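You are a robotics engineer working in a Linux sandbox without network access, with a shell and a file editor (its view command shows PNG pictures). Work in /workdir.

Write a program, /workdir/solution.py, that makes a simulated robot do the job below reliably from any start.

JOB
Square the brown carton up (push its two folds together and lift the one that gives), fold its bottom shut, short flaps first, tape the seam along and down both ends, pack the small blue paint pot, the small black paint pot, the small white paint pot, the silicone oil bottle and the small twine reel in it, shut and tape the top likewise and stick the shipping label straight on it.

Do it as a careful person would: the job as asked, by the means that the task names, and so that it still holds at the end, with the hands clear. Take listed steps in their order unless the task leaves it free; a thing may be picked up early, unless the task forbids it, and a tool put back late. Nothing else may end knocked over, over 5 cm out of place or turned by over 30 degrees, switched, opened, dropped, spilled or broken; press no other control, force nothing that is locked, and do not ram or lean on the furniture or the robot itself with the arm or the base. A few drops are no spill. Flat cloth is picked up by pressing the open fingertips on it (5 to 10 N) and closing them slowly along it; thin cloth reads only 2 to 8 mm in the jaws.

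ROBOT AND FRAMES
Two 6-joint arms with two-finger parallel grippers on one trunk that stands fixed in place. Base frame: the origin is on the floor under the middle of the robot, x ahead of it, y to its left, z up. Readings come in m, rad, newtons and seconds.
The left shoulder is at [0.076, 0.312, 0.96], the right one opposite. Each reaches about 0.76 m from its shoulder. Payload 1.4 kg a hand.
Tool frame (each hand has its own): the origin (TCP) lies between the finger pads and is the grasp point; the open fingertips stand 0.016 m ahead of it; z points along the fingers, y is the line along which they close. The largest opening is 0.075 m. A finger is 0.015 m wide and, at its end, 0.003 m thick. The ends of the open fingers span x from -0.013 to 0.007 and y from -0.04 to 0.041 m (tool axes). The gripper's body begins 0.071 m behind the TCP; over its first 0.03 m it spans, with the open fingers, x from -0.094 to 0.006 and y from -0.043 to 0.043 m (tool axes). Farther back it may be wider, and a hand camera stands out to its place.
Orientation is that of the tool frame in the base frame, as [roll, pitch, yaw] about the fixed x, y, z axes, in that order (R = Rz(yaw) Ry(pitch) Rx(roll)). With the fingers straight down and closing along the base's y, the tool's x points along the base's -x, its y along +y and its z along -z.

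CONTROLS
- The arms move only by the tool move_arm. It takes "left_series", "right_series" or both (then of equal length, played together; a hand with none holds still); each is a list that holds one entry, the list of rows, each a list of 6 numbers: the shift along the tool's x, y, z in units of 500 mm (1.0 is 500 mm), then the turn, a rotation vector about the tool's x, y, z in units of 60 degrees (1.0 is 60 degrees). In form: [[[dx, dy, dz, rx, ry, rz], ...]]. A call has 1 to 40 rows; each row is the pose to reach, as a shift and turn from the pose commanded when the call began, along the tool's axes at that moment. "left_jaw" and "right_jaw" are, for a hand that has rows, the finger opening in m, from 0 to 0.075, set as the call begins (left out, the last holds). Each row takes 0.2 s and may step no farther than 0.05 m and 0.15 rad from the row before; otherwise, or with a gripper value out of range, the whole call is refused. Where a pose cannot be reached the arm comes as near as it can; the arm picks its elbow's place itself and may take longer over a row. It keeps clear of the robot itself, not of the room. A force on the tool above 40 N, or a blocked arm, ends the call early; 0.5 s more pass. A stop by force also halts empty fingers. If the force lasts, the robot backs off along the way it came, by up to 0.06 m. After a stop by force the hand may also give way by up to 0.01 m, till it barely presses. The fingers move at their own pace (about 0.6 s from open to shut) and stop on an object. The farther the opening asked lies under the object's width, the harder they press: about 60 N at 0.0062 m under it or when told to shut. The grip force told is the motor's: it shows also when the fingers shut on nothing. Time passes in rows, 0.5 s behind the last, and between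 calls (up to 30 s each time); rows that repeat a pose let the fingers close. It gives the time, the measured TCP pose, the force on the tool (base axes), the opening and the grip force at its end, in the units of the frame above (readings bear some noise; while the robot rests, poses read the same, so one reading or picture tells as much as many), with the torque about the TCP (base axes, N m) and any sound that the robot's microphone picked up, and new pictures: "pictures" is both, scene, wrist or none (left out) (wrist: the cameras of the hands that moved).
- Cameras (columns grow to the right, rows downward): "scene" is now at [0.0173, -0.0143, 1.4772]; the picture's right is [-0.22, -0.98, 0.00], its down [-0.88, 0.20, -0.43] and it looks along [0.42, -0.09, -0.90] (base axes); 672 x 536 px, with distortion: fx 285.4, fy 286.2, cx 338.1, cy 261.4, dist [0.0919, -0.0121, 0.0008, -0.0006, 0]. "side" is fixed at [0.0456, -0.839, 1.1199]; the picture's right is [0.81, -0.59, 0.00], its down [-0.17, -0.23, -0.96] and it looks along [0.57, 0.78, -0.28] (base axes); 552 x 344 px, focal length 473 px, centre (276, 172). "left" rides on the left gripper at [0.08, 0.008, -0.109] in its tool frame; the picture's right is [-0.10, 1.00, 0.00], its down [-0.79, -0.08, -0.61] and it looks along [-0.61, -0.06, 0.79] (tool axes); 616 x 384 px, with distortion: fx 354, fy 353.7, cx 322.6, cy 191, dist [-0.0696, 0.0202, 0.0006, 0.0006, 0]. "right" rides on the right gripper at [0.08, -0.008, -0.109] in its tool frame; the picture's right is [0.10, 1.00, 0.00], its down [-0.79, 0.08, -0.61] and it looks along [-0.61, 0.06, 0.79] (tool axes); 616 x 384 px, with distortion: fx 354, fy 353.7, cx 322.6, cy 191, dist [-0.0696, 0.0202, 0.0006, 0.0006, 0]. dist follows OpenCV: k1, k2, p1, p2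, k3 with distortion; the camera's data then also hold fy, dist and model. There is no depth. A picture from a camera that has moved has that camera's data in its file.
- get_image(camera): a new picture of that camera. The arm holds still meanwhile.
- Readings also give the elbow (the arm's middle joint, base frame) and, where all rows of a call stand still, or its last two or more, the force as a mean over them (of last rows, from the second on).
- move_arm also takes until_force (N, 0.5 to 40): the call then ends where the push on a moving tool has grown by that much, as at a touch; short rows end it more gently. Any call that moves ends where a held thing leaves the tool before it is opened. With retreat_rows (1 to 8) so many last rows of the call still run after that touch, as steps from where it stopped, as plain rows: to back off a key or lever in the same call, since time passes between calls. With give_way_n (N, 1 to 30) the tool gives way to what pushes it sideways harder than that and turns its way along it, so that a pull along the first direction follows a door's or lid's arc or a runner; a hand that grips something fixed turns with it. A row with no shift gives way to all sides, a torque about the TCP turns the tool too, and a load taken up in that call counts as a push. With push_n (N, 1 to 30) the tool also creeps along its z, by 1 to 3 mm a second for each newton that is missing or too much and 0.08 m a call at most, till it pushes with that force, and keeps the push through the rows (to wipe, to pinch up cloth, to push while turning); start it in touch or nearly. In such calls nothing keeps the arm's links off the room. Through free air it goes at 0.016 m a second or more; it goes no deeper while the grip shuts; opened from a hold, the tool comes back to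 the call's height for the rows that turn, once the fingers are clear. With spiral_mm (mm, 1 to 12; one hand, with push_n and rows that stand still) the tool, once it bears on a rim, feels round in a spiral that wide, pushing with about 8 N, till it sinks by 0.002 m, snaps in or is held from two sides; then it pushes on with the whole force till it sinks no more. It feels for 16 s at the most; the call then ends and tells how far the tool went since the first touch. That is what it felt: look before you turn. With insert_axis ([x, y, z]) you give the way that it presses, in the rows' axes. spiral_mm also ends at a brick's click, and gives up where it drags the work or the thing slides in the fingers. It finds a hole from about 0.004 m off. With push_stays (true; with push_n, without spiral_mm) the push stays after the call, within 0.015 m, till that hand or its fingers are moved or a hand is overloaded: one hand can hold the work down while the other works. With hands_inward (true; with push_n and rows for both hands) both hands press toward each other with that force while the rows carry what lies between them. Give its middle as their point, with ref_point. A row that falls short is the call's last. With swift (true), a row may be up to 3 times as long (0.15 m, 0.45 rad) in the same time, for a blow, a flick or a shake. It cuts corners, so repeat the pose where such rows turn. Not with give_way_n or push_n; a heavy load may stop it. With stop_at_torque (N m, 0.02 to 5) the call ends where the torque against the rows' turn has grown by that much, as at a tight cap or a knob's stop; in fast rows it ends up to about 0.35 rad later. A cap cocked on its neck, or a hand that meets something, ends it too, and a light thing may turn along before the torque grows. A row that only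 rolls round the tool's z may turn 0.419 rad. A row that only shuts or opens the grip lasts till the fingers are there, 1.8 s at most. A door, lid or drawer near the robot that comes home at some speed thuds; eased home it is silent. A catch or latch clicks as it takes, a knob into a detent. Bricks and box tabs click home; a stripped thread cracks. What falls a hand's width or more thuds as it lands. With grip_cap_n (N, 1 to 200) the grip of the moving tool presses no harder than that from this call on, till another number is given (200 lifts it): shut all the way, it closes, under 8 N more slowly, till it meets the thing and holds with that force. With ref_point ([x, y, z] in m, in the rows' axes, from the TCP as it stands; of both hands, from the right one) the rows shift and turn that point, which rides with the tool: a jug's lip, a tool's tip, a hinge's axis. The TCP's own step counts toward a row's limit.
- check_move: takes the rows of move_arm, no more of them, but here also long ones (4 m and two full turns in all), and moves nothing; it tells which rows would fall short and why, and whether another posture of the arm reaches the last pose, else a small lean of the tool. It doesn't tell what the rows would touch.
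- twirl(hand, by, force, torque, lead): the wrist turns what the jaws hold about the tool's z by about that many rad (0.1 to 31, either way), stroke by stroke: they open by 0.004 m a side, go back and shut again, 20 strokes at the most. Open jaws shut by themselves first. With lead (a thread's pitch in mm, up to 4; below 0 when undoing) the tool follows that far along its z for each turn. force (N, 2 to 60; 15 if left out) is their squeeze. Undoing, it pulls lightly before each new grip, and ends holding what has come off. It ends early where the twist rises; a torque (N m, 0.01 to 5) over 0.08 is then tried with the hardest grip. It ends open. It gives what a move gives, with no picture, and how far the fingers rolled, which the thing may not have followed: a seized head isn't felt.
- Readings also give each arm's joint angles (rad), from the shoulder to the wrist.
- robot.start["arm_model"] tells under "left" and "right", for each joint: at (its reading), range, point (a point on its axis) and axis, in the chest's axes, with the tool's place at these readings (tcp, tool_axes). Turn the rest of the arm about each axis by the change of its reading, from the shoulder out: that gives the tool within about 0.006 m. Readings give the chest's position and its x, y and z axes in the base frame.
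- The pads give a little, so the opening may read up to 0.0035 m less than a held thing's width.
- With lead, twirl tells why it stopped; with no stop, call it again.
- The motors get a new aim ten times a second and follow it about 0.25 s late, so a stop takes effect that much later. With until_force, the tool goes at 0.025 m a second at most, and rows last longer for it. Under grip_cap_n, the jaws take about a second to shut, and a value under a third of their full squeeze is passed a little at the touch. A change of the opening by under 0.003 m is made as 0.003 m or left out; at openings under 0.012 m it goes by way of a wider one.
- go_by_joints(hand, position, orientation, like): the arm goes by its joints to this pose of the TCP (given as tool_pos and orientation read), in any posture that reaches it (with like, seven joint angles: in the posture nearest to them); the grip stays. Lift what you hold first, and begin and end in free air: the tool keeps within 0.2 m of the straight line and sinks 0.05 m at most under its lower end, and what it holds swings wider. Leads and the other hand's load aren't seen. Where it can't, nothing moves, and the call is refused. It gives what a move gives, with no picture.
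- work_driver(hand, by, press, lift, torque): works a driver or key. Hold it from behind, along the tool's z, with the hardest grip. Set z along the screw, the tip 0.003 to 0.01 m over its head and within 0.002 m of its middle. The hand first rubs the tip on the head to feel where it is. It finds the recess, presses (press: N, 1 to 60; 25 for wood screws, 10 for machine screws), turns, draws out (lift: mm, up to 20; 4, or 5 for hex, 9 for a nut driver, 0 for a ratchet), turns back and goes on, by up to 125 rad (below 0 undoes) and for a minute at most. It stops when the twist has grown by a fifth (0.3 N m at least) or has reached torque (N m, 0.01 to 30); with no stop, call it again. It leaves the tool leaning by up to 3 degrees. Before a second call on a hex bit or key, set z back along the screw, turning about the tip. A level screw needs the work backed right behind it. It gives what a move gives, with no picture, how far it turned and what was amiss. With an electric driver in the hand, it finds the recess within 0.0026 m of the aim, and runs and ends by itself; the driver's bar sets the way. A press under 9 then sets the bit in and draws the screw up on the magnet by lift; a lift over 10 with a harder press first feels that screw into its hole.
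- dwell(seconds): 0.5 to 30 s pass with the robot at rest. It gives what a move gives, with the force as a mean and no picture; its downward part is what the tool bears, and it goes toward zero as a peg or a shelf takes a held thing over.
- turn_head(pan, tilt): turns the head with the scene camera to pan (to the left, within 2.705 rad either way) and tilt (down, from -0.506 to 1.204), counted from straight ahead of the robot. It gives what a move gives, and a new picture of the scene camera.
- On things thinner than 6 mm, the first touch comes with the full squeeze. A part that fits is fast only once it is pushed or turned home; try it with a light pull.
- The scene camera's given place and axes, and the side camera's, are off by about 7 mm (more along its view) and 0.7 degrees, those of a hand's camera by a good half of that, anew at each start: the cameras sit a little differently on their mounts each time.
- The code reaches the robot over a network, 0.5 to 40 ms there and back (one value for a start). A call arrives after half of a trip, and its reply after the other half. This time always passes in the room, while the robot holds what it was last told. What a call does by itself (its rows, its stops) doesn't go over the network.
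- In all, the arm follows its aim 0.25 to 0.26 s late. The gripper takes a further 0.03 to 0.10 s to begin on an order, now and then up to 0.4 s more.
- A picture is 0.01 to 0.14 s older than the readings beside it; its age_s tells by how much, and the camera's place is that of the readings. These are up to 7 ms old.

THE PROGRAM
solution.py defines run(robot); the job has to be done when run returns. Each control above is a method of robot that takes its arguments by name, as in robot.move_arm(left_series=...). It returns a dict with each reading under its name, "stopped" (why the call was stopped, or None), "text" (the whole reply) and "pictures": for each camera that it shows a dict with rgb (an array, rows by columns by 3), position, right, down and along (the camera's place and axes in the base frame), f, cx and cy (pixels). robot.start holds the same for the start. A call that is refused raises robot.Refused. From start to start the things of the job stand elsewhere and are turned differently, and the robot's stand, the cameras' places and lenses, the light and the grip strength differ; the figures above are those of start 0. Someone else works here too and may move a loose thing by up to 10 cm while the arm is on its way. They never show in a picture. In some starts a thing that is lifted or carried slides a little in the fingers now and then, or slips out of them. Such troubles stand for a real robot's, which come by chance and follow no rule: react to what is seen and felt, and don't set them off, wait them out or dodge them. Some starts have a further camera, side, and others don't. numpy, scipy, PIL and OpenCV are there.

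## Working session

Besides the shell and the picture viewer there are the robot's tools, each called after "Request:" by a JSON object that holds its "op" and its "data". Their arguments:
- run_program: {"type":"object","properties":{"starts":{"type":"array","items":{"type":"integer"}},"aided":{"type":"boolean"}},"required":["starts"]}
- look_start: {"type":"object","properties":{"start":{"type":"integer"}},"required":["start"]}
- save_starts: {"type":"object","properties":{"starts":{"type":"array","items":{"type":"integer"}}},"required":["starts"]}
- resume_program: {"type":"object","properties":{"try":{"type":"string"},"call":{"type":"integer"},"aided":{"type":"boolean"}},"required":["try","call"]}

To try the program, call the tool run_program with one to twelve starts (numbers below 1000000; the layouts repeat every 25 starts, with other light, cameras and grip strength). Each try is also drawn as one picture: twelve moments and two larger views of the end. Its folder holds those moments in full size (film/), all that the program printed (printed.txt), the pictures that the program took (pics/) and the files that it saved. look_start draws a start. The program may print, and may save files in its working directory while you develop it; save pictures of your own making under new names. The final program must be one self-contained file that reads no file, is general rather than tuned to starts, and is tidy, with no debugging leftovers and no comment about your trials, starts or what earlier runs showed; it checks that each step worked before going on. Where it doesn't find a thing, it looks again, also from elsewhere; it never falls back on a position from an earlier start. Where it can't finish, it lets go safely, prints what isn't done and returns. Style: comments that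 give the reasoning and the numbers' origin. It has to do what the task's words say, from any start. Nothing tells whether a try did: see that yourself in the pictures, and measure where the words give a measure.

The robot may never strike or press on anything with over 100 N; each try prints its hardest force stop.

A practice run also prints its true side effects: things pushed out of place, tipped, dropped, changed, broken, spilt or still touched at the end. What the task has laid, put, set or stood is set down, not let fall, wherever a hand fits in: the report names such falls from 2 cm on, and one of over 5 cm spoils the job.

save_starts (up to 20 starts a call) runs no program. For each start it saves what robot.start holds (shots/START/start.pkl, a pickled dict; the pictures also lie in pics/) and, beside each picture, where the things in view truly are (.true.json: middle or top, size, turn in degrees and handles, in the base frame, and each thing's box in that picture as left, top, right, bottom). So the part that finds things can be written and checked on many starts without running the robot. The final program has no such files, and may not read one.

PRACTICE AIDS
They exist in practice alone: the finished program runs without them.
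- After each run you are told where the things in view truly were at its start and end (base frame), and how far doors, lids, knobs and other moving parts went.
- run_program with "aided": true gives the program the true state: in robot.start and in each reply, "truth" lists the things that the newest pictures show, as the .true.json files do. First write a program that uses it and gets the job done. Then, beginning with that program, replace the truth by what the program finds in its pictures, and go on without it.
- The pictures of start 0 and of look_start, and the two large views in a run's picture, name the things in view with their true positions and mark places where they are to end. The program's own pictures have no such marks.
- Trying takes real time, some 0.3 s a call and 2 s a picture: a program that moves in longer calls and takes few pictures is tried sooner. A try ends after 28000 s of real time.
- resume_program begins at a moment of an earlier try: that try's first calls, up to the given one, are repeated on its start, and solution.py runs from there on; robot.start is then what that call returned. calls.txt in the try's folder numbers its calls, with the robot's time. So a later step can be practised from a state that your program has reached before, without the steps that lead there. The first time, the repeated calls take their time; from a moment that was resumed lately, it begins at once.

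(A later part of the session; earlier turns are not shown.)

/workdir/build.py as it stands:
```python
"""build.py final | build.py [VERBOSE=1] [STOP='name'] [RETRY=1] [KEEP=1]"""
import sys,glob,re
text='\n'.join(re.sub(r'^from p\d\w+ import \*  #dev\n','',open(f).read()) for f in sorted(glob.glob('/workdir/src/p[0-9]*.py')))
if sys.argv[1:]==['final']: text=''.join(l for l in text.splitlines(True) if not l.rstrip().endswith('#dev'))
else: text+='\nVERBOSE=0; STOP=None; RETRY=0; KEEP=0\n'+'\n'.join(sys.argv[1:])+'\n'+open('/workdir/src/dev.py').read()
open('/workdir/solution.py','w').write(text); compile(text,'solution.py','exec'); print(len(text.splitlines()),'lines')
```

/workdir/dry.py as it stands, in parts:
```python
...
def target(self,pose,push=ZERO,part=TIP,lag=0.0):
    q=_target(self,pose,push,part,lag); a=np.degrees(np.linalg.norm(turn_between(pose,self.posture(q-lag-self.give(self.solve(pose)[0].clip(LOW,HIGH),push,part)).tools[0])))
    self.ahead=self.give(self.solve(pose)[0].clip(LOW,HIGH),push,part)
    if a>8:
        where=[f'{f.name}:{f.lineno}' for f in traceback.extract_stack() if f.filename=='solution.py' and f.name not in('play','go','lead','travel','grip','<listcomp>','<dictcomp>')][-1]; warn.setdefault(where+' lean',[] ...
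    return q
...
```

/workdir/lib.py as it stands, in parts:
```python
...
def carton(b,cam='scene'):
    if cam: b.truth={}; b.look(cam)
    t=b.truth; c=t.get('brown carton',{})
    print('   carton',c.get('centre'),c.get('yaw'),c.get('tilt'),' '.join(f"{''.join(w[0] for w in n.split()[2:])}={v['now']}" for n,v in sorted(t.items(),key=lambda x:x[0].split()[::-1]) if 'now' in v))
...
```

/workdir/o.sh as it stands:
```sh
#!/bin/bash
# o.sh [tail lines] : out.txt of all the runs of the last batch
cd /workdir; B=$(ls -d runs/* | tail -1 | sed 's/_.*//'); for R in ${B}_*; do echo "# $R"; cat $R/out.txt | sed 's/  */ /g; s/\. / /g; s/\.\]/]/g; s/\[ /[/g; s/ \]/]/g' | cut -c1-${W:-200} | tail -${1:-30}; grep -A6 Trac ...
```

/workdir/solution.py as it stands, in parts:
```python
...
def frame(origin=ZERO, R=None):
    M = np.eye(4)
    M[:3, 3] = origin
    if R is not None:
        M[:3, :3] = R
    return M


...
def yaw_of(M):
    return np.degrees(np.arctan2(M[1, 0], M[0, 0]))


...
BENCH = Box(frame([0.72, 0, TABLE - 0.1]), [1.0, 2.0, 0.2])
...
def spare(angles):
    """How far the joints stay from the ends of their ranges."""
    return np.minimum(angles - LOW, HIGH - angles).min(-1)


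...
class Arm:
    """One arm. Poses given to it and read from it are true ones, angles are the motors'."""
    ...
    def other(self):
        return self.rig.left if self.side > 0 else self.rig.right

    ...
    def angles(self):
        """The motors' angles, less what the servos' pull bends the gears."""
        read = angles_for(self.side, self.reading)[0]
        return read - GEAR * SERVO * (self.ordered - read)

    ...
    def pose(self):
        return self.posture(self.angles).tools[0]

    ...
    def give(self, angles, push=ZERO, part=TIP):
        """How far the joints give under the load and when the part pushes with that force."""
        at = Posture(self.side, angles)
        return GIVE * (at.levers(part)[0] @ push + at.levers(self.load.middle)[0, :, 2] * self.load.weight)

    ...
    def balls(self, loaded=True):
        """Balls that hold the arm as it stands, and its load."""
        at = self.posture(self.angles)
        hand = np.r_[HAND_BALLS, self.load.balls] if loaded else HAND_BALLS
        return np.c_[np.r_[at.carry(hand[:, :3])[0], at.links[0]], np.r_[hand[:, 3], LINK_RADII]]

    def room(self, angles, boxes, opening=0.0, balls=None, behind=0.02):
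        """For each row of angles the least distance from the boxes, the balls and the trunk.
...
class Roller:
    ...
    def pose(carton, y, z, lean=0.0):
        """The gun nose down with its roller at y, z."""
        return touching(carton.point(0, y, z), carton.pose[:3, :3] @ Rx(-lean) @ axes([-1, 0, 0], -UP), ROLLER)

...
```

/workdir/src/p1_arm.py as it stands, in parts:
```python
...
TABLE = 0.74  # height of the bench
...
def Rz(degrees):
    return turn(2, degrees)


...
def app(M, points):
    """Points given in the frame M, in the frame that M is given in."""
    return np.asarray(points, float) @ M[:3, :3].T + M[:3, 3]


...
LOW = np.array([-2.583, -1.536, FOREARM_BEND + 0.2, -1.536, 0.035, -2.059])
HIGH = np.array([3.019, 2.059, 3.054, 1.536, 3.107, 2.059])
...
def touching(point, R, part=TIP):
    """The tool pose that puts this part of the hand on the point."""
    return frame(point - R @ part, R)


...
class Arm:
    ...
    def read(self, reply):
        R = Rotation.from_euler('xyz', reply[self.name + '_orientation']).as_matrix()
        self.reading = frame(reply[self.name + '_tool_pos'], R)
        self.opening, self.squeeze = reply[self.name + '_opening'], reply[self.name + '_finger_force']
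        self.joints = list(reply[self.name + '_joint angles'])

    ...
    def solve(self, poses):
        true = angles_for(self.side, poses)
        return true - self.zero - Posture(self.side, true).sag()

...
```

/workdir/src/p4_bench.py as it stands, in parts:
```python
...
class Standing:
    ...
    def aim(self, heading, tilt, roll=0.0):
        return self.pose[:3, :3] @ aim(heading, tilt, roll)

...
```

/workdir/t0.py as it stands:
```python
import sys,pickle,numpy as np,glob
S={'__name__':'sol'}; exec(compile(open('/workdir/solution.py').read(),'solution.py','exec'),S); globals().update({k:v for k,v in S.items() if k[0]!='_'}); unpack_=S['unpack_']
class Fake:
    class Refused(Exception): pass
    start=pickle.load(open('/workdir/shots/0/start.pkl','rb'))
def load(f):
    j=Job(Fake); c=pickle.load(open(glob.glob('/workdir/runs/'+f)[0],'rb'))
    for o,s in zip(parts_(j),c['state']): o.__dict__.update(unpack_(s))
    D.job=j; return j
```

```bash
cd /workdir && cat src/p1_arm.py
```

```text
"""Square up a flat carton, shut and tape its bottom, pack it, shut and tape its top and label it.

The file has four parts: geometry, the arms, the cameras, and the job.
Lengths are in m and forces in N; joint angles are in rad, all other angles in degrees.
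"""
import itertools
import re

import cv2
import numpy as np
from scipy.ndimage import map_coordinates
from scipy.optimize import least_squares
from scipy.sparse.csgraph import dijkstra
from scipy.spatial.distance import cdist
from scipy.spatial.transform import Rotation


class Trouble(Exception):
    """A step did not come off."""


# ---------------------------------------------------------------------------------------------
# Geometry
# ---------------------------------------------------------------------------------------------

ZERO = np.zeros(3)
UP = np.array([0.0, 0.0, 1.0])
CORNERS = np.array(list(itertools.product((-1.0, 1.0), repeat=3)))
TABLE = 0.74  # height of the bench


def unit(v):
    return np.asarray(v, float) / np.linalg.norm(v)


def turn(axis, degrees):
    c, s = np.cos(np.radians(degrees)), np.sin(np.radians(degrees))
    i, j = (axis + 1) % 3, (axis + 2) % 3
    R = np.eye(3)
    R[i, i], R[i, j], R[j, i], R[j, j] = c, -s, s, c
    return R


def Rx(degrees):
    return turn(0, degrees)


def Ry(degrees):
    return turn(1, degrees)


def Rz(degrees):
    return turn(2, degrees)


def axes(z, x):
    """The rotation with this z axis whose x axis comes nearest to x."""
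    z = unit(z)
    y = unit(np.cross(z, x))
    return np.c_[np.cross(y, z), y, z]


def frame(origin=ZERO, R=None):
    M = np.eye(4)
    M[:3, 3] = origin
    if R is not None:
        M[:3, :3] = R
    return M


def on_table(x, y, yaw=0.0):
    return frame([x, y, TABLE], Rz(yaw))


def inv(M):
    return frame(-M[:3, :3].T @ M[:3, 3], M[:3, :3].T)


def app(M, points):
    """Points given in the frame M, in the frame that M is given in."""
    return np.asarray(points, float) @ M[:3, :3].T + M[:3, 3]


def moved(M, shift):
    return frame(M[:3, 3] + shift, M[:3, :3])


def twist(x):
    """The frame of a shift and a rotation vector."""
    return frame(x[:3], Rotation.from_rotvec(x[3:]).as_matrix())


def turn_between(A, B):
    return Rotation.from_matrix(A[:3, :3].T @ B[:3, :3]).as_rotvec()


def apart(A, B):
    return np.linalg.norm(A[:3, 3] - B[:3, 3])


def blend(A, B, u):
    R = A[:3, :3] @ Rotation.from_rotvec(turn_between(A, B) * u).as_matrix()
    return frame(A[:3, 3] * (1 - u) + B[:3, 3] * u, R)


def yaw_of(M):
    return np.degrees(np.arctan2(M[1, 0], M[0, 0]))


def wrapped(degrees, period=360):
    return (degrees + period / 2) % period - period / 2


class Box:
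    """A cuboid round the origin of a frame."""

    def __init__(self, M, size):
        self.frame, self.half = M, np.asarray(size, float) / 2

    def corners(self):
        return app(self.frame, CORNERS * self.half)

    def distance(self, points):
        beyond = np.abs(app(inv(self.frame), points)) - self.half
        return np.linalg.norm(beyond.clip(0), axis=-1) + beyond.max(-1).clip(None, 0)


def block(foot, x, y, height):
    """A box that stands on the origin of a frame."""
    return Box(foot @ frame(UP * height / 2), [x, y, height])


def distance(points, boxes):
    return np.min([np.ones(points.shape[:-1])] + [box.distance(points) for box in boxes], axis=0)


# ---------------------------------------------------------------------------------------------
# The arms
# ---------------------------------------------------------------------------------------------

# Links and ranges as robot.start["arm_model"] gives them, without the joint that stays locked.
SHOULDER = np.array([0.06, 0.3, 0.96])
SHOULDER_OUT, UPPER_ARM, FOREARM, FOREARM_BEND, WRIST = 0.02, 0.264, 0.25224, 0.2402, 0.074
TOOL = np.array([0.044, 0.0, 0.166])
# The elbow's range begins 0.2 rad past the stretched arm, where the arm would lose its reach.
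LOW = np.array([-2.583, -1.536, FOREARM_BEND + 0.2, -1.536, 0.035, -2.059])
HIGH = np.array([3.019, 2.059, 3.054, 1.536, 3.107, 2.059])

# Each joint is a servo spring (N m/rad) with dry friction (N m). Its gear bends too (rad/N m),
# which the motor's reading does not show.
SERVO = np.array([80.0, 80.0, 80.0, 10.0, 10.0, 10.0])
FRICTION = np.array([0.27, 0.9, 0.65, 0.07, 0.055, 0.065])
GEAR = np.array([0.001, 0.001, 0.001, 0.015, 0.015, 0.015])
GIVE = 1 / SERVO + GEAR
HAND_WEIGHT, HAND_MIDDLE = 10.0, np.array([-0.038, 0.0, -0.115])

# Places on the hand, in tool axes: the middle of the fingertips, and their camera-side corner.
TIP = np.array([-0.003, 0.0, 0.016])
HEEL = np.array([0.006, 0.0, 0.016])
# A finger is a wedge: z along it, how far its back reaches along -x, and its thickness.
FINGER = np.array([(0.016, -0.012, 0.003), (0.008, -0.017, 0.005), (0.0, -0.022, 0.007),
                   (-0.01, -0.03, 0.01), (-0.02, -0.038, 0.012), (-0.03, -0.048, 0.015),
                   (-0.04, -0.058, 0.018), (-0.05, -0.075, 0.023), (-0.058, -0.097, 0.028),
                   (-0.071, -0.097, 0.028)])
HAND_BODY = np.array(
    [(x, y, z) for x in (-0.088, -0.057, -0.025, 0.006) for y in (-0.043, 0, 0.043)
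     for z in (-0.073, -0.087)]
    + [(-0.044 + 0.03 * np.cos(a), 0.03 * np.sin(a), z) for a in np.arange(8) * np.pi / 4
       for z in (-0.105, -0.125, -0.145)]
    + [(-0.095, y, -0.108) for y in (-0.015, 0.015)])
HAND_CAMERA = np.array(
    [(x, 0, -0.112) for x in (0.01, 0.035, 0.06)]
    + [(0.086 + x, y, -0.117 + z) for x, z in ((0.017, 0), (-0.017, 0), (0, 0.017), (0, -0.017))
       for y in (-0.02, 0.02)])
# Balls (x, y, z, radius) that hold the hand, and the radii of those along the links.
HAND_BALLS = np.array([(-0.005, 0, -0.01, 0.03), (-0.04, 0, -0.07, 0.06), (-0.044, 0, -0.12, 0.045),
                       (0.03, 0, -0.112, 0.025), (0.086, 0, -0.117, 0.03)])
LINK_RADII = np.array([0.036, 0.036, 0.045, 0.035, 0.05, 0.05, 0.05, 0.05, 0.055, 0.055])
TRUNK = [Box(frame([0, 0, 0.5]), [0.316, 0.75, 0.73]), Box(frame([0, 0, 0.945]), [0.18, 0.82, 0.15]),
         Box(frame([0, 0, 1.25]), [0.14, 0.16, 0.6])]
BENCH = Box(frame([0.72, 0, TABLE - 0.1]), [1.0, 2.0, 0.2])
# About how far the hand moves for one rad of each joint.
LEVERS = np.array([0.45, 0.4, 0.35, 0.25, 0.2, 0.12])


def aim(heading, tilt, roll=0.0):
    """Fingers that lean by tilt from straight down toward a heading; roll 0: camera underneath."""
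    return Rz(heading) @ Ry(-tilt) @ np.diag([-1.0, 1.0, -1.0]) @ Rz(roll)


def touching(point, R, part=TIP):
    """The tool pose that puts this part of the hand on the point."""
    return frame(point - R @ part, R)


def finger_points(opening, side):
    return np.array([(x, side * (opening / 2 + y), z) for z, back, thick in FINGER
                     for x in np.linspace(back, HEEL[0], 2 + int(-back / 0.025))
                     for y in (0, thick)])


def hand_points(opening):
    return np.r_[finger_points(opening, 1), finger_points(opening, -1), HAND_BODY, HAND_CAMERA]


class Load:
    """What a hand carries: balls that hold it, its weight and its middle, in tool axes."""

    def __init__(self, balls=(), weight=0.0, middle=ZERO):
        self.balls, self.weight, self.middle = np.reshape(balls, (-1, 4)), weight, middle


class Posture:
    """An arm's links for rows of joint angles; side is 1 for the right arm and -1 for the left."""

    def __init__(self, side, angles):
        q = np.atleast_2d(angles)
        out = np.c_[np.cos(q[:, 0]), side * np.sin(q[:, 0]), np.zeros(len(q))]
        across = np.c_[-out[:, 1], out[:, 0], out[:, 2]]

        def link(drop):
            return np.sin(drop)[:, None] * out + np.cos(drop)[:, None] * UP

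        base = np.tile(SHOULDER * [1, -side, 1], (len(q), 1))
        shoulder = base + SHOULDER_OUT * out
        elbow = shoulder + UPPER_ARM * link(q[:, 1])
        wrist = elbow + FOREARM * link(q[:, 1] + q[:, 2] - FOREARM_BEND)
        drop = q[:, 1:4].sum(1)
        ahead, under = link(drop), link(drop + np.pi / 2)
        palm = wrist + WRIST * ahead
        hand = Rotation.from_euler('XZ', side * np.c_[q[:, 4] - np.pi / 2, q[:, 5]]).as_matrix()
        self.tools = np.tile(np.eye(4), (len(q), 1, 1))
        self.tools[:, :3, :3] = R = np.stack([under, across, ahead], 2) @ hand
        self.tools[:, :3, 3] = palm + R @ TOOL
        self.pivots = np.stack([base, shoulder, elbow, wrist, palm, palm], 1)
        self.axes = np.stack([side * UP + 0 * out, across, across, across, side * under,
                              side * R[:, :, 2]], 1)
        self.links = np.stack(
            [palm, palm - 0.05 * under, wrist, wrist - 0.04 * under + 0.03 * ahead]
            + [elbow + (wrist - elbow) * u for u in (0, 0.25, 0.5, 0.75)]
            + [shoulder + (elbow - shoulder) * u for u in (0.33, 0.66)], 1)

    def carry(self, points):
        """Points in tool axes, in the base frame."""
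        return np.atleast_2d(points) @ self.tools[:, :3, :3].transpose(0, 2, 1) + self.tools[:, None, :3, 3]

    def levers(self, part):
        """How that part of the hand moves with each joint; times a force: the joints' torques."""
        return np.cross(self.axes, self.carry(part) - self.pivots)

    def sag(self):
        return GEAR * -HAND_WEIGHT * self.levers(HAND_MIDDLE)[..., 2]


def angles_for(side, tools):
    """Joint angles for tool poses; the elbow comes out stretched where they lie too far."""
    tools = np.reshape(tools, (-1, 4, 4))
    R = tools[:, :3, :3]
    palm = tools[:, :3, 3] - R @ TOOL - SHOULDER * [1, -side, 1]
    swing = np.arctan2(palm[:, 1], palm[:, 0])
    out = np.c_[np.cos(swing), np.sin(swing), 0 * swing]
    across = np.cross(UP, out)
    drop = np.arctan2((R[:, :, 2] * out).sum(1), R[:, 2, 2]) % (2 * np.pi)
    ahead = np.sin(drop)[:, None] * out + np.cos(drop)[:, None] * UP
    wrist = palm - SHOULDER_OUT * out - WRIST * ahead
    bend = ((wrist ** 2).sum(1) - UPPER_ARM ** 2 - FOREARM ** 2) / (2 * UPPER_ARM * FOREARM)
    bend = np.arccos(bend.clip(-1, 1))
    upper = (np.arctan2((wrist * out).sum(1), wrist[:, 2])
             - np.arctan2(FOREARM * np.sin(bend), UPPER_ARM + FOREARM * np.cos(bend)))
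    hand = np.stack([np.cross(across, ahead), across, ahead], 1) @ R
    return np.c_[side * swing, upper, bend + FOREARM_BEND, drop - upper - bend - FOREARM_BEND,
                 np.pi / 2 + side * np.arctan2(-hand[:, 1, 2], hand[:, 2, 2]),
                 side * np.arctan2(-hand[:, 0, 1], hand[:, 0, 0])]


def spare(angles):
    """How far the joints stay from the ends of their ranges."""
    return np.minimum(angles - LOW, HIGH - angles).min(-1)


def find_route(start, goal, room, margin):
    """Way points in joint space along which room(angles) keeps the margin, or None.

    Near an end that has less room the margin is asked to grow only slowly. Detours come from a
    random roadmap whose edges are checked when a shortest path first uses them.
    """
    ends = np.array([start, goal])
    at_ends = np.minimum(room(ends), margin) - 0.002
    dice = np.random.default_rng(0)

    def free(Q):
        return room(Q) >= np.minimum(margin, (at_ends + 0.15 * cdist(Q * LEVERS, ends * LEVERS)).min(1))

    def open_between(a, b):
        return free(np.linspace(a, b, 2 + int(np.linalg.norm((a - b) * LEVERS) / 0.012))).all()

    if open_between(start, goal):
        return [goal]
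    for spread in (0.08, 0.14, 0.2):
        Q = start + dice.uniform(-0.2, 1.2, (300, 1)).clip(0, 1) * (goal - start)
        Q += dice.normal(size=Q.shape) * dice.uniform(0.2, 1, (300, 1)) * spread / LEVERS.clip(0.3)
        Q = Q.clip(LOW + 0.08, HIGH - 0.08)
        Q = np.r_[ends, Q[free(Q)][:120]]
        lengths, checked = cdist(Q * LEVERS, Q * LEVERS) ** 1.3, set()
        for _ in range(400):
            cost, onward = dijkstra(lengths, indices=1, return_predecessors=True)
            if np.isinf(cost[0]):
                break
            way = [0]
            while way[-1] != 1:
                way.append(onward[way[-1]])
            for i, j in zip(way, way[1:]):
                if (i, j) not in checked and not open_between(Q[i], Q[j]):
                    lengths[i, j] = lengths[j, i] = 0
                    break
                checked.add((i, j))
            else:
                return list(Q[way[1:]])
    return None


class Arm:
    """One arm. Poses given to it and read from it are true ones, angles are the motors'."""

    def __init__(self, rig, name):
        self.rig, self.name, self.side = rig, name, 1 if name == 'right' else -1
        self.zero = np.zeros(6)  # true minus read joint angles, from the calibration
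        self.load = Load()
        self.read(rig.robot.start)
        self.sent = self.reading

    def read(self, reply):
        R = Rotation.from_euler('xyz', reply[self.name + '_orientation']).as_matrix()
        self.reading = frame(reply[self.name + '_tool_pos'], R)
        self.opening, self.squeeze = reply[self.name + '_opening'], reply[self.name + '_finger_force']
        self.joints = list(reply[self.name + '_joint angles'])

    @property
    def other(self):
        return self.rig.left if self.side > 0 else self.rig.right

    @property
    def ordered(self):
        return angles_for(self.side, self.sent)[0]

    @property
    def angles(self):
        """The motors' angles, less what the servos' pull bends the gears."""
        read = angles_for(self.side, self.reading)[0]
        return read - GEAR * SERVO * (self.ordered - read)

    @property
    def pose(self):
        return self.posture(self.angles).tools[0]

    def posture(self, angles):
        return Posture(self.side, angles + self.zero + Posture(self.side, angles + self.zero).sag())

    def solve(self, poses):
        true = angles_for(self.side, poses)
        return true - self.zero - Posture(self.side, true).sag()

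    def heading(self, point):
        """The direction from the shoulder to a point."""
        return np.degrees(np.arctan2(point[1] + self.side * SHOULDER[1], point[0] - SHOULDER[0]))

    def give(self, angles, push=ZERO, part=TIP):
        """How far the joints give under the load and when the part pushes with that force."""
        at = Posture(self.side, angles)
        return GIVE * (at.levers(part)[0] @ push + at.levers(self.load.middle)[0, :, 2] * self.load.weight)

    def target(self, pose, push=ZERO, part=TIP, lag=0.0):
        """The angles to order for a pose. Out of range the part keeps its place and the hand leans."""
        q = self.solve(pose)[0]
        ahead = lag + self.give(q.clip(LOW, HIGH), push, part)
        low, high = LOW + 0.03 - ahead.clip(None, 0), HIGH - 0.03 - ahead.clip(0)
        if ((q < low) | (q > high)).any():
            def miss(angles):
                tool = self.posture(angles).tools[0]
                return np.r_[app(tool, part) - app(pose, part), 0.02 * turn_between(pose, tool)]

            best = least_squares(miss, q.clip(low + 0.01, high - 0.01), bounds=(low, high), gtol=1e-9)
            if np.linalg.norm(best.fun) > 0.015:
                raise Trouble(f'the {self.name} hand cannot reach {pose[:3, 3].round(2)}')
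            q = best.x
        return q + ahead

    def lag(self, cap, push=ZERO, part=TIP):
        """How far the joints trail the order, scaled down to what a force of cap newtons would do."""
        q = self.angles
        lag = self.ordered - q - self.give(q, push, part)
        force = np.linalg.lstsq(Posture(self.side, q).levers(TIP)[0] * GIVE[:, None], lag, rcond=None)[0]
        return lag * min(1.0, cap / (np.linalg.norm(force) + 1e-6))

    def balls(self, loaded=True):
        """Balls that hold the arm as it stands, and its load."""
        at = self.posture(self.angles)
        hand = np.r_[HAND_BALLS, self.load.balls] if loaded else HAND_BALLS
        return np.c_[np.r_[at.carry(hand[:, :3])[0], at.links[0]], np.r_[hand[:, 3], LINK_RADII]]

    def room(self, angles, boxes, opening=0.0, balls=None, behind=0.02):
        """For each row of angles the least distance from the boxes, the balls and the trunk.

        Only the parts of the fingers count whose z lies under behind.
        """
        at, hand = Posture(self.side, angles + self.zero), hand_points(opening)
        hand = np.r_[np.c_[hand, np.zeros(len(hand))][hand[:, 2] < behind], self.load.balls]
        points = np.concatenate([at.carry(hand[:, :3]), at.links], 1)
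        gaps = distance(points, boxes)
        if balls is not None:
            between = cdist(points.reshape(-1, 3), balls[:, :3]) - balls[:, 3]
            gaps = np.minimum(gaps, between.min(1).reshape(gaps.shape))
        # The last five balls lie on the upper arm and the elbow, which belong next to the trunk.
        gaps[:, :-5] = np.minimum(gaps[:, :-5], distance(points[:, :-5], TRUNK))
        return (gaps - np.r_[hand[:, 3], LINK_RADII]).min(1)

    def choose(self, options, poses_of, boxes=(), opening=0.0, behind=0.02, cost=lambda option: 0.0):
        """The option whose poses the arm takes best, and its merit less the option's cost.

        The merit is 0 with 0.12 rad to spare in the joints and 15 mm of room, and falls below that.
        """
        options = list(options)
        q = self.solve([poses_of(option) for option in options])
        joints = spare(q).reshape(len(options), -1).min(1)
        room = self.room(q.clip(LOW, HIGH), boxes, opening, behind=behind).reshape(len(options), -1).min(1)
        merits = 1.5 * (joints - 0.12).clip(None, 0) + 12 * (room - 0.015).clip(None, 0)
        merits -= [cost(option) for option in options]
        self.chosen = joints[merits.argmax()], room[merits.argmax()]  #dev
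        return options[merits.argmax()], merits.max()

    def go(self, *poses, push=ZERO, part=TIP, **options):
        """Move along straight lines through the poses."""
        last, way = self.pose, []
        for pose in poses:
            pieces = 1 + int(apart(last, pose) / 0.04)
            way += [self.target(blend(last, pose, (i + 1) / pieces), push, part) for i in range(pieces)]
            last = pose
        self.rig.play({self: way}, **options)

    def lead(self, poses, cap=8.0, push=ZERO, part=TIP, jaw=None, step=0.02):
        """Bring the hand to each pose in turn, ordering it ahead by what it trails (up to cap N)."""
        for pose in poses:
            self.rig.play({self: [self.target(pose, push, part, self.lag(cap, push, part))]}, step, jaw)

    def travel(self, pose, boxes, jaw=None, margin=0.02):
        """Move to a pose through free air, round the boxes and the other arm."""
        if not self.load.weight and self.squeeze > 5 and self.opening > 0.001:
            self.grip(0.06)  # they have caught something by mistake
        for _ in range(4):
            if self.room(self.angles[None], boxes, self.opening)[0] < 0:
                self.go(moved(self.pose, UP * 0.03))
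        opening, balls = max(self.opening, jaw or 0.0), self.other.balls()
        goal = self.target(pose)
        way = find_route(self.angles.clip(LOW, HIGH), goal - self.give(goal),
                         lambda Q: self.room(Q, [BENCH, *boxes], opening, balls), margin)
        if way is None:
            raise Trouble(f'the {self.name} arm finds no way to {pose[:3, 3].round(2)}')
        self.rig.play({self: [q + self.give(q) for q in way]}, 0.045, jaw)

    def grip(self, jaw, force=None):
        """Set the fingers and wait for them; a force caps this and all later grips."""
        cap = {} if force is None else {'grip_cap_n': force}
        self.rig.play({self: [self.ordered] * 4}, jaw=jaw, **cap)
        return self.opening


class Rig:
    """The robot: its two arms, and the calls that move them."""

    def __init__(self, robot):
        self.robot = robot
        self.left, self.right = Arm(self, 'left'), Arm(self, 'right')
        self.arms = self.left, self.right
        self.heard = ''

    def call(self, control, **arguments):
        try:
            reply = getattr(self.robot, control)(**arguments)
        except self.robot.Refused as why:
            raise Trouble(f'{control} was refused: {why}') from why
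        if 'left_tool_pos' in reply:
            for arm in self.arms:
                arm.read(reply)
        self.heard += str(reply.get('heard') or '')
        return reply

    def play(self, ways, step=0.03, jaw=None, patience=2, **options):
        """Move arms through equally many way points (angles), in rows of at most step metres."""
        rows = {arm: [arm.ordered] for arm in ways}
        for points in zip(*ways.values()):
            goals = {arm: q.clip(LOW + 0.005, HIGH - 0.005) for arm, q in zip(ways, points)}
            count = 1
            for arm, goal in goals.items():
                tools = Posture(arm.side, np.linspace(rows[arm][-1], goal, 11)).tools
                for A, B in zip(tools, tools[1:]):
                    # A row may turn 0.15 rad; short rows turn less in proportion.
                    turned = np.linalg.norm(turn_between(A, B)) / min(0.135, 6 * step)
                    count = max(count, int(np.ceil(10 * max(apart(A, B) / step, turned))))
            for arm, goal in goals.items():
                rows[arm] += list(np.linspace(rows[arm][-1], goal, count + 1)[1:])
        idle = {arm: [arm.ordered] for arm in self.arms if arm not in ways}
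        for first in range(1, len(rows[arm]), 40):
            stopped = self.send({arm: Q[first:first + 40] for arm, Q in rows.items()}, jaw, options)
            if not stopped:
                continue
            # Fingers that only brush past a flap count as having held it and lost it.
            brushed = 'left the tool' in stopped and not any(arm.load.weight for arm in ways)
            row = re.search(r'row (\d+)', stopped)
            if not row or not (brushed or 'short by' in stopped and patience):
                raise Trouble(f'a move ended early: {stopped}')
            if brushed and idle:
                self.play(idle)
            rest = {arm: Q[first + int(row[1]) - brushed:] for arm, Q in rows.items()}
            if rest[arm]:
                self.play(rest, step, jaw, patience - (not brushed), **options)
            return

    def send(self, rows, jaw, options):
        """One call of move_arm. Returns why it ended early, or None."""
        arguments = dict(options)
        tools = {arm: [arm.sent, *Posture(arm.side, Q).tools] for arm, Q in rows.items()}
        for arm in rows:
            arguments[arm.name + '_series'] = [[
                np.r_[app(inv(arm.sent), M[:3, 3]) / 0.5, turn_between(arm.sent, M) / (np.pi / 3)].tolist()
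                for M in tools[arm][1:]]]
            if jaw is not None:
                arguments[arm.name + '_jaw'] = float(jaw)
        reply = self.call('move_arm', **arguments)
        if reply['stopped']:
            # After a stop of either arm, the rows of both count from where the hands are.
            for arm in self.arms:
                arm.sent = arm.reading
            print('    STOP' if 'left the tool' not in reply['stopped'] else '    lost', D.n, [a.name for a in rows], reply['stopped'][:90] if 'left the tool' not in reply['stopped'] else '')  #dev
            return reply['stopped']
        short = {arm: re.search(r'row (\d+).*short by ([\d.]+) m and ([\d.]+) rad', str(text))
                 for arm in rows for key, text in reply.items() if key.startswith(arm.name + ' hand')}
        short = {arm: found for arm, found in short.items() if found}
        for arm in rows:
            # A row that falls short is the call's last, for both arms.
            last = min([int(found[1]) for found in short.values()] + [len(rows[arm])])
            before, arm.sent = tools[arm][last - 1:last + 1]
            if arm in short:
                missing = max(float(short[arm][2]) / (apart(before, arm.sent) + 0.002),
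                              float(short[arm][3]) / (np.linalg.norm(turn_between(before, arm.sent)) + 0.02))
                self.order_anew(arm, blend(arm.sent, before, min(1.5 * missing, 1)))
        return next((found[0] for found in short.values()), None)

    def order_anew(self, arm, tool):
        """The robot does not tell where it aims after a row fell short, so it is given a pose outright."""
        arm.sent = tool
        try:
            self.call('go_by_joints', hand=arm.name, position=tool[:3, 3].tolist(), like=arm.joints,
                      orientation=Rotation.from_matrix(tool[:3, :3]).as_euler('xyz').tolist())
        except Trouble as why:
            print(f'The {arm.name} arm may aim some millimetres off: {why}.')

    def lead(self, pairs, cap=6.0, step=0.02):
        """Arm.lead for both hands at once, through pairs of poses (left, right)."""
        for pair in pairs:
            self.play({arm: [arm.target(pose, lag=arm.lag(cap))] for arm, pose in zip(self.arms, pair)}, step)
```

Request:
{"op": "resume_program", "data": {"try": "105_start32", "call": 694, "aided": true}}

```text
start 32: the program ran to its end; ended at 1637 s after 323 calls; force stops 1, the hardest at 40 N; side effects: none; picture: runs/115_start32/film.png
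truly, at the start (base frame, m): brown carton middle [0.468, -0.215, 0.742], turned -77.0 degrees; small blue paint pot middle [0.349, 0.062, 0.776], turned 68.0 degrees; brown carton inside top [0.425, -0.226, 0.821], turned -77.0 degrees; small black paint pot middle [0.367, 0.138, 0.776], turned 76.0 degrees; small white paint pot middle [0.386, 0.214, 0.776], turned 84.0 degrees; silicone oil bottle middle [0.434, 0.075, 0.783], turned 76.0 degrees; small twine reel middle [0.456, 0.163, 0.772], turned -104.0 degrees; shipping label middle [0.608, 0.004, 0.815], turned -94.0 degrees; brown carton left bottom flap middle [0.378, -0.208, 0.748], turned to 0.0 degrees (shut 90.0, open 0.0); brown carton front bottom flap middle [0.381, -0.236, 0.742], turned to 0.0 degrees (shut 90.0, open 0.0); brown carton left wall middle [0.462, -0.189, 0.748], turned to 2.0 degrees (shut 90.0, open 0.0); brown carton back bottom flap middle [0.416, -0.387, 0.751], turned to 0.0 degrees (shut 90.0, open 0.0); brown carton left top flap middle [0.546, -0.169, 0.748], turned to 0.0 degrees (shut 90.0, open 0.0); brown carton front top flap middle [0.556, -0.195, 0.742], turned to 0.0 degrees (shut 90.0, open 0.0); brown carton right bottom flap middle [0.426, -0.413, 0.744], turned to -0.0 degrees (shut 90.0, open 0.0); brown carton back wall middle [0.504, -0.366, 0.751], turned to 178.0 degrees (shut 90.0, open 0.0)
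truly, at the end (base frame, m): small blue paint pot middle [0.431, -0.143, 0.777], turned -131.0 degrees; brown carton inside top [0.459, -0.222, 0.748], turned -95.0 degrees; small black paint pot middle [0.519, -0.146, 0.777], turned 179.0 degrees; small white paint pot middle [0.42, -0.214, 0.775], turned -175.0 degrees; silicone oil bottle middle [0.466, -0.176, 0.784], turned 178.0 degrees; small twine reel middle [0.502, -0.212, 0.772], turned 96.0 degrees; shipping label middle [0.44, -0.233, 0.845], turned 177.0 degrees
truly, parts that move: brown carton left bottom flap turns from 90 (shut) to 0 (open) degrees: 0 at the start, 0 to 170.2 on the way, 89.7 at the end; brown carton front bottom flap turns from 90 (shut) to 0 (open) degrees: 0 at the start, -6.7 to 90.4 on the way, 90 at the end; brown carton left wall turns from 90 (shut) to 0 (open) degrees: 2 at the start, 2 to 135 on the way, 87.5 at the end; brown carton back bottom flap turns from 90 (shut) to 0 (open) degrees: 0 at the start, -23.4 to 90.5 on the way, 90 at the end; brown carton left top flap turns from 90 (shut) to 0 (open) degrees: 0 at the start, -0.2 to 103.7 on the way, 90 at the end; brown carton front top flap turns from 90 (shut) to 0 (open) degrees: 0 at the start, -2.1 to 90.5 on the way, 90.2 at the end; brown carton right bottom flap turns from 90 (shut) to 0 (open) degrees: -0 at the start, -1.2 to 172 on the way, 94.3 at the end; brown carton back wall turns from 90 (shut) to 0 (open) degrees: 178 at the start, 45 to 178 on the way, 92.5 at the end
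```

```bash
cd /workdir && cat s.sh g.sh f.sh; cat runs/115_start32/out.txt | cut -c1-200 | grep -v "see carton" | head -150
```

```text
#!/bin/bash
# summary of the last n runs
for R in $(ls -d runs/* | tail -${1:-4}); do echo "# $R $(grep '^==' $R/out.txt | tail -1 | cut -c1-70)"; grep "Could not\|FAILED\|While\|GAVE\|Error\|STOP\|heard.*\(thud\|clat\|crack\)\|^   label\|SHORT\|File" $R/out.txt | cut -c1-${W:-170} | head -${N:-14}; done
#!/bin/bash
# g.sh run from to : log between call numbers
awk -v a=$2 -v b=$3 '{n=($1=="=="||$1=="ck"||$1=="FAILED")?$2:$1; if(n~/^[0-9]+$/) c=n+0; if(c>=a&&c<=b) print}' runs/$1*/out.txt | grep -v "^ *ck \|${X:-zzzz}" | sed 's/np.float64//g; s/\([0-9]\)\.\([] ]\)/\1\2/g; s/  */ /g; s/\[ /[/g; s/ \]/]/g; s/see carton/C/' | cut -c1-${W:-200}
#!/bin/bash
# filtered tail
W=${W:-260} ./o.sh 2000 | grep -v "see carton.* e $\|see carton.* e [a-z]\|see tape gun\|^ ck\|${X:-zzzz}" | sed 's/bb=[89]. *//; s/fb=[89]. *//; s/lb=9. *//; s/rb=9. *//; s/lw=[89]. *//; s/np.float64//g' | tail -${1:-60}
resumed /workdir/runs/105_start32/ck0694.pkl
== 694 t1138 (0s) fold the top flaps
   ck 694
   way 3 (0, -90, np.float64(-0.03)) [0.129 0.024]
    703 bent 2.2 r [-30. -71. 135.] o7 F[ 2. -1.  4.]
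    707 left r [-27. -64. 228.] o69 F[-0.  0. -0.]
    717 half r [ 38. -73. 141.] o0 F[-2.  0.  4.]
    725 down r [ 32. -41.  97.] o0 F[ 1. -2.  6.]
    736 half l [-43.  35. 154.] o0 F[-4.  5.  5.] r [ 37. -47.  97.] o0 F[ 2. -1.  3.]
    744 down l [-28.  38. 108.] o0 F[-2.  2.  9.] r [ 40. -44.  98.] o0 F[0. 0. 3.]
   ck 749
   way 2 (50, 90, -0.08) [0.248 0.154]
    758 bent 2.1 r [ 42. -63. 148.] o11 F[ 2. -0.  4.]
    lost 760 ['right'] 
    lost 762 ['right'] 
    766 far r [ 32. -70. 119.] o4 F[ 3.  2. 17.]
    771 left r [ 10. -64. 212.] o33 F[-1. -0. -1.]
== 773 t1238 (109s) tape the first half of the top seam
   ck 773
   far lean (70, 25, -30) [0.335 0.017]
    782 half r [ 48. -58. 136.] o0 F[ 2. -0.  1.]
    790 down r [ 35. -56. 114.] o0 F[-1. -0. 20.]
    805 held 38 l [ -0.  63. 113.] o44 F[1. 1. 9.] r [ 47. -56. 114.] o0 F[-2. -1. 21.]
   808 see tape gun [ 0.268 -0.768] 0 0.98 0.87 1.2 e  
   810 see tape gun [ 0.262 -0.768] 0 0.92 0.88 0.3 e [6. 0. 0.] 0 
   droop [0. 4. 0.] [np.float64(0.11), np.float64(0.13), np.float64(0.15), np.float64(0.19), np.float64(0.23), np.float64(0.29), np.float64(0.34), np.float64(0.34), np.float64(0.28), np.float64(0.19),
   822 held [-1.  0.  3.] [-0.1 -0.2  0.1] 0.78 roller moved [ 9. -2.  0.] ('e', array([ 7.,  1., -4.]), array([ 8., -2., -3.]))
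(1 -6 -126 -50)     heard 827 rip, snap, rip, snap, rip
(1 -4 -128 -50rrr) (1 -5 -128 -51) (1 9 -128 -31r) (1 7 -127 -23) (1 3 -128 -20) (1 1 -128 -19) (1 -1 -127 -14r) (1 -2 -128 -9) (0 -2 -126 -7) (0 9 -127 18) (0 -2 -124 21) (0 1 -105 26) (-1 0 -104 15r
(-1 5 -103 18) (-1 1 -73 19r) (-1 1 -67 19) (-1 3 -49 19r) (-1 4 -39 20r) (-1 5 -27 20) (-1 3 -16 21r) (-1 1 -1 21r) (-1 1 10 21) (-1 2 26 21r) (-1 1 39 21r)     853 laid r [ 27.  59. 307.] o22 F[-1. 
    heard 854 snap
   heard 13 3
   end 315 [-0.02  -0.107  0.   ] [ 0.028 -0.107  0.096] [ 0.004 -0.107  0.048]
   covered 1.0
== 866 t1369 (272s) turn the carton round for the rest of the top seam
   ck 866
    874 wrung l [-49. -67.  74.] o0 F[-1.  8.  1.] r [31. 90. 68.] o0 F[ 1. -5. -1.]
    885 wrung l [ -35. -109.   68.] o0 F[-1.  8.  1.] r [ 11. 118.  73.] o0 F[ 1. -5.  0.]
== 889 t1442 (339s) tape the second half of the top seam
   ck 889
    899 held 39 l [ -0.  63. 113.] o44 F[ 2.  1. 11.]
   901 see tape gun [ 0.265 -0.765] 0 0.98 0.87 1.1 e  
   903 see tape gun [ 0.259 -0.763] -1 0.94 0.89 0.3 e [7. 0. 0.] 0 
   droop [0. 0. 0.] [np.float64(0.12), np.float64(0.14), np.float64(0.17), np.float64(0.2), np.float64(0.24), np.float64(0.3), np.float64(0.35), np.float64(0.34), np.float64(0.27), np.float64(0.2), np
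   915 held [-2.  1.  3.] [0.  3.6 0.1] 0.72 roller moved [ 8. -2. -1.] ('e', array([ 8., -0., -4.]), array([ 8., -2., -3.]))
(1 -3 -126 -48) (1 -2 -128 -49r) (1 -2 -129 -48) (1 -1 -129 -38r) (1 2 -128 -26) (1 3 -128 -21) (1 3 -128 -19) (1 3 -128 -12r) (0 1 -127 -10) (0 4 -126 12) (0 0 -125 23) (0 2 -107 27) (0 0 -99 26) (-1
(-1 3 -95 19) (-1 1 -85 19r) (-1 0 -67 20) (-1 1 -49 20r) (-1 1 -38 20) (-1 3 -27 21r) (-1 2 -14 21r) (-1 3 -1 21) (-1 2 11 21r) (-1 3 26 22r) (-1 1 40 22r)     946 laid r [ 26.  61. 309.] o22 F[-0. -
    heard 947 snap
   heard 11 1
   end 309 [-0.02  -0.107  0.   ] [ 0.028 -0.107  0.096] [ 0.004 -0.107  0.048]
   covered 1.0
== 959 t1548 (467s) stick the label on
   ck 959
   961 see label [0.612 0.005] -3 0.64 0.62 1.1 e [4. 1. 0.] 1 
   963 see label [0.61  0.005] -2 0.61 0.60 1.5 e [2. 1. 0.] 2 
    968 at l [-47.  -2.  12.] o30 F[-0.  1.  0.]
    970 peeled l [-128.   -3.   88.] o0 F[ 0. -2. -1.]
   on feeder 0.0
    979 laid l [-23.  40. 118.] o0 F[-1. -1.  1.]
    982 held l [-23.  41. 116.] o0 F[ 1. -4. -1.] r [-24. -36. 113.] o35 F[-1.  1. 12.]
    997 end
== 997 t1612 (539s) get the label straight
   999 see label [ 0.445 -0.232] 89 1.00 0.96 0.9 e [ 5.  1. -0.] 2 
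   label [-9. -4.] 2.5
== 999 t1612 (541s) put the tape gun back
   1000 see tape gun [ 0.265 -0.769] 1 0.98 0.86 1.1 e [13. -2.  0.] 1 
   1002 see tape gun [ 0.27  -0.769] 0 0.73 0.65 0.7 e [18. -2.  0.] 0 
   1017 see tape gun [ 0.451 -0.642] -1 0.99 0.87 1.1 e  
== 1017 t1637 (561s) DONE
```

```bash
cd /workdir && cat > dryhook.py <<'E'
_tr=Arm.travel
def travel(self,pose,boxes,jaw=None,margin=0.02):
    try: return _tr(self,pose,boxes,jaw,margin)
    except Trouble:
        g=self.target(pose); q=(g-self.give(g))[None]
        print('edge',job.edge,'goal room boxes',self.room(q,[BENCH,*boxes]),'trunk only',self.room(q,[]),'other',self.room(q,[],0,self.other.balls()),'spare',spare(q),q, 'start', self.room(self.angles[None],[BENCH,*boxes]), job.carton.pose[:3,3], yaw_of(job.carton.pose))
        for i,b in enumerate(boxes): print(i,b.frame[:3,3],self.room(q,[b]))
        raise
Arm.travel=travel
E
ONLY="turn the carton round for the rest of the bottom" python dry.py 19 2>&1 | cut -c1-600; sed -n 1655,1660p solution.py
```

```text
# 19   rest [ 0.22 -0.77] 0 flat [ 0.49  -0.285] 0 ((-45, 42, 90), array([0.586, 0.018])) ((44, 38, 90), array([0.153, 0.015])) home [ 0.41  -0.293]
edge 0.2450000000000001 goal room boxes [-0.001] trunk only [-0.001] other [-0.001] spare [0.608] [[ 1.313  0.927  1.657 -0.501  1.777 -1.451]] start [0.111] [ 0.41  -0.293  0.74 ] 4.0
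0 [ 0.885 -0.15   0.885] [-0.001]
1 [ 0.582 -0.017  0.777] [-0.001]
2 [ 0.41  -0.293  0.83 ] [-0.001]
3 [ 0.22  -0.77   0.769] [-0.001]
4 [ 0.38  -0.752  0.769] [-0.001]
5 [ 0.306 -0.103  0.776] [-0.001]
6 [ 0.317 -0.025  0.776] [-0.001]
7 [0.328 0.052 0.776] [-0.001]
8 [ 0.39  -0.081  0.783] [-0.001]
9 [0.403 0.008 0.772] [-0.001]
  FAILED turn the carton round for the rest of the bottom seam the left arm finds no way to [ 0.29 -0.26  0.82] ['turn_round:2260', 'place_carton:2477', 'place_carton:2256', 'wring:2228', 'approach:1239', 'hover:2225', 'travel:3', 'travel:457']
    {}
        # The squeeze gives the friction that lifts the fold; as the wall rises it is eased off.
        for squeeze, angle in ((4, 0), (12, 0), (12, 12), (6, 20), (2, 40))[0 if self.square < 18 else 3:]:
            lift = inward * squeeze + UP * (1 if angle else -2)
            self.rig.play({left: [left.target(at_left(-0.001, 0.004), -inward * squeeze - 3 * UP)],
                           right: [right.target(at_wall(angle, 0.15 - angle / 13000), lift)]}, 0.012)
            trace(f'F{squeeze} a{angle}', self.lying)  #dev
```

```bash
cd /workdir && python build.py VERBOSE=2 RETRY=1 "STOP='pack the small blue paint pot'"
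```

```text
2515 lines
```

```bash
cd /workdir && cat > /tmp/t.py <<'E'
exec(open('t0.py').read())
j=load('105_start27/ck0544.pkl')
L=j.left
for home in ([0.41,-0.293],[0.425,-0.293],[0.445,-0.263]):
  for half,head,out in ((0.075,4,0.035),(0.105,4,0.035),(0.075,-45,0),(0.105,-45,0),(0.075,-95,0.0),(0.105,-95,0.0),(0.105,-95,0.03)):
    M=frame([home[0]+0.015*(half>0.1),home[1],TABLE+0.147],Rz(head)); 
    s=''
    for dh,dt in ((0,0),(-8,0),(0,-8),(-8,-8)):
      r=[]
      for rim in (0.177,0.101):
        M[2,3]=TABLE+rim-0.03
        near=app(M,[-half-0.004-out,0.023,0]); share=np.interp(head,[-100,30],[0,1])
        P=touching(near,aim(-68+8*share+dh,52+10*share+dt,90)); q=L.solve(P)
        r+= [round(float(L.room(q.clip(LOW,HIGH),[])[0])*1000),round(float(spare(q)[0]),2)]
      s+=f' | {r}'
    print(home,half,head,out,s)
E
python /tmp/t.py; grep -n "HALF_WIDTH,\|HALF_LENGTH =" src/p3_things.py | head -3
```

```text
[0.41, -0.293] 0.075 4 0.035  | [0, 0.69, 0, 0.69] | [10, 0.6, 9, 0.6] | [1, 0.71, 1, 0.71] | [10, 0.6, 9, 0.6]
[0.41, -0.293] 0.105 4 0.035  | [-5, 0.71, -7, 0.71] | [5, 0.61, 0, 0.61] | [-5, 0.73, -6, 0.73] | [5, 0.62, 2, 0.62]
[0.41, -0.293] 0.075 -45 0  | [45, 0.55, 44, 0.55] | [53, 0.45, 54, 0.45] | [44, 0.55, 43, 0.55] | [51, 0.43, 52, 0.43]
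[0.41, -0.293] 0.105 -45 0  | [50, 0.55, 45, 0.55] | [59, 0.44, 55, 0.44] | [49, 0.54, 44, 0.54] | [57, 0.42, 53, 0.42]
[0.41, -0.293] 0.075 -95 0.0  | [72, 0.43, 79, 0.43] | [81, 0.31, 88, 0.31] | [72, 0.41, 78, 0.41] | [80, 0.28, 87, 0.28]
[0.41, -0.293] 0.105 -95 0.0  | [84, 0.39, 91, 0.39] | [92, 0.26, 100, 0.26] | [83, 0.36, 90, 0.36] | [91, 0.23, 98, 0.23]
[0.41, -0.293] 0.105 -95 0.03  | [91, 0.36, 97, 0.36] | [99, 0.23, 107, 0.23] | [89, 0.33, 95, 0.33] | [97, 0.19, 103, 0.19]
[0.425, -0.293] 0.075 4 0.035  | [5, 0.68, 7, 0.68] | [15, 0.58, 16, 0.58] | [6, 0.7, 8, 0.7] | [15, 0.58, 16, 0.58]
[0.425, -0.293] 0.105 4 0.035  | [0, 0.69, 0, 0.69] | [10, 0.6, 9, 0.6] | [0, 0.71, 1, 0.71] | [9, 0.6, 9, 0.6]
[0.425, -0.293] 0.075 -45 0  | [49, 0.54, 51, 0.54] | [58, 0.43, 61, 0.43] | [48, 0.53, 50, 0.53] | [56, 0.41, 58, 0.41]
[0.425, -0.293] 0.105 -45 0  | [54, 0.53, 51, 0.53] | [62, 0.42, 61, 0.42] | [52, 0.52, 50, 0.52] | [60, 0.4, 59, 0.4]
[0.425, -0.293] 0.075 -95 0.0  | [78, 0.41, 86, 0.41] | [87, 0.29, 95, 0.29] | [79, 0.39, 86, 0.39] | [87, 0.26, 94, 0.26]
[0.425, -0.293] 0.105 -95 0.0  | [89, 0.37, 98, 0.37] | [98, 0.25, 107, 0.25] | [90, 0.35, 96, 0.35] | [98, 0.21, 105, 0.21]
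[0.425, -0.293] 0.105 -95 0.03  | [96, 0.34, 103, 0.34] | [105, 0.21, 113, 0.21] | [95, 0.31, 101, 0.31] | [103, 0.17, 110, 0.17]
[0.445, -0.263] 0.075 4 0.035  | [20, 0.64, 18, 0.64] | [30, 0.55, 28, 0.55] | [21, 0.66, 19, 0.66] | [30, 0.55, 27, 0.55]
[0.445, -0.263] 0.105 4 0.035  | [15, 0.66, 11, 0.66] | [25, 0.57, 21, 0.57] | [16, 0.68, 12, 0.68] | [25, 0.57, 20, 0.57]
[0.445, -0.263] 0.075 -45 0  | [63, 0.5, 64, 0.5] | [72, 0.39, 75, 0.39] | [62, 0.49, 63, 0.49] | [70, 0.36, 72, 0.36]
[0.445, -0.263] 0.105 -45 0  | [68, 0.49, 66, 0.49] | [76, 0.38, 76, 0.38] | [67, 0.48, 64, 0.48] | [74, 0.35, 73, 0.35]
[0.445, -0.263] 0.075 -95 0.0  | [90, 0.37, 99, 0.37] | [99, 0.24, 108, 0.24] | [91, 0.34, 98, 0.34] | [99, 0.21, 106, 0.21]
[0.445, -0.263] 0.105 -95 0.0  | [102, 0.32, 111, 0.32] | [111, 0.19, 121, 0.19] | [102, 0.29, 109, 0.29] | [110, 0.15, 118, 0.15]
[0.445, -0.263] 0.105 -95 0.03  | [109, 0.29, 118, 0.29] | [118, 0.15, 128, 0.15] | [108, 0.26, 115, 0.26] | [116, 0.11, 124, 0.11]
25:HALF_WIDTH, HALF_LENGTH, WALL, FLAP, CARD = 0.0775, 0.105, 0.101, 0.078, 0.0035
32:    across = Rz(square - 90) @ [HALF_WIDTH, 0, 0]
52:    across = Rz(square - 90) @ [HALF_WIDTH, 0, 0]
```

Request:
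{"op": "resume_program", "data": {"try": "105_start30", "call": 467, "aided": true}}

```text
start 30: the program ran to its end; ended at 1671 s after 644 calls; force stops 0; side effects: none; picture: runs/116_start30/film.png
truly, at the start (base frame, m): brown carton middle [0.443, -0.266, 0.742], turned -87.0 degrees; small blue paint pot middle [0.355, 0.064, 0.776], turned 73.0 degrees; brown carton inside top [0.398, -0.268, 0.821], turned -87.0 degrees; small black paint pot middle [0.368, 0.141, 0.776], turned 81.0 degrees; small white paint pot middle [0.381, 0.218, 0.776], turned 89.0 degrees; silicone oil bottle middle [0.44, 0.084, 0.783], turned 81.0 degrees; small twine reel middle [0.454, 0.173, 0.772], turned -99.0 degrees; shipping label middle [0.616, 0.057, 0.815], turned -97.0 degrees; brown carton left bottom flap middle [0.355, -0.243, 0.748], turned to 0.0 degrees (shut 90.0, open 0.0); brown carton front bottom flap middle [0.353, -0.271, 0.742], turned to 0.0 degrees (shut 90.0, open 0.0); brown carton left wall middle [0.441, -0.238, 0.748], turned to 2.0 degrees (shut 90.0, open 0.0); brown carton left top flap middle [0.527, -0.233, 0.748], turned to 0.0 degrees (shut 90.0, open 0.0); brown carton front top flap middle [0.533, -0.261, 0.742], turned to 0.0 degrees (shut 90.0, open 0.0); brown carton back bottom flap middle [0.362, -0.426, 0.751], turned to 0.0 degrees (shut 90.0, open 0.0); brown carton back wall middle [0.452, -0.421, 0.751], turned to 178.0 degrees (shut 90.0, open 0.0); brown carton right bottom flap middle [0.367, -0.453, 0.744], turned to -0.0 degrees (shut 90.0, open 0.0)
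truly, at the end (base frame, m): small twine reel middle [0.507, -0.217, 0.769], turned -10.0 degrees; shipping label middle [0.448, -0.23, 0.846], turned 178.0 degrees
truly, parts that move: brown carton left bottom flap turns from 90 (shut) to 0 (open) degrees: 0 at the start, 0 to 171.8 on the way, 89.7 at the end; brown carton front bottom flap turns from 90 (shut) to 0 (open) degrees: 0 at the start, -4 to 90.5 on the way, 90 at the end; brown carton left wall turns from 90 (shut) to 0 (open) degrees: 2 at the start, 2 to 135 on the way, 87.5 at the end; brown carton left top flap turns from 90 (shut) to 0 (open) degrees: 0 at the start, 0 to 102.3 on the way, 90 at the end; brown carton front top flap turns from 90 (shut) to 0 (open) degrees: 0 at the start, -1.5 to 90.5 on the way, 90.1 at the end; brown carton back bottom flap turns from 90 (shut) to 0 (open) degrees: 0 at the start, -12.1 to 90.5 on the way, 90 at the end; brown carton back wall turns from 90 (shut) to 0 (open) degrees: 178 at the start, 45 to 178 on the way, 92.5 at the end; brown carton right bottom flap turns from 90 (shut) to 0 (open) degrees: -0 at the start, -0 to 98.5 on the way, 95.5 at the end
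```

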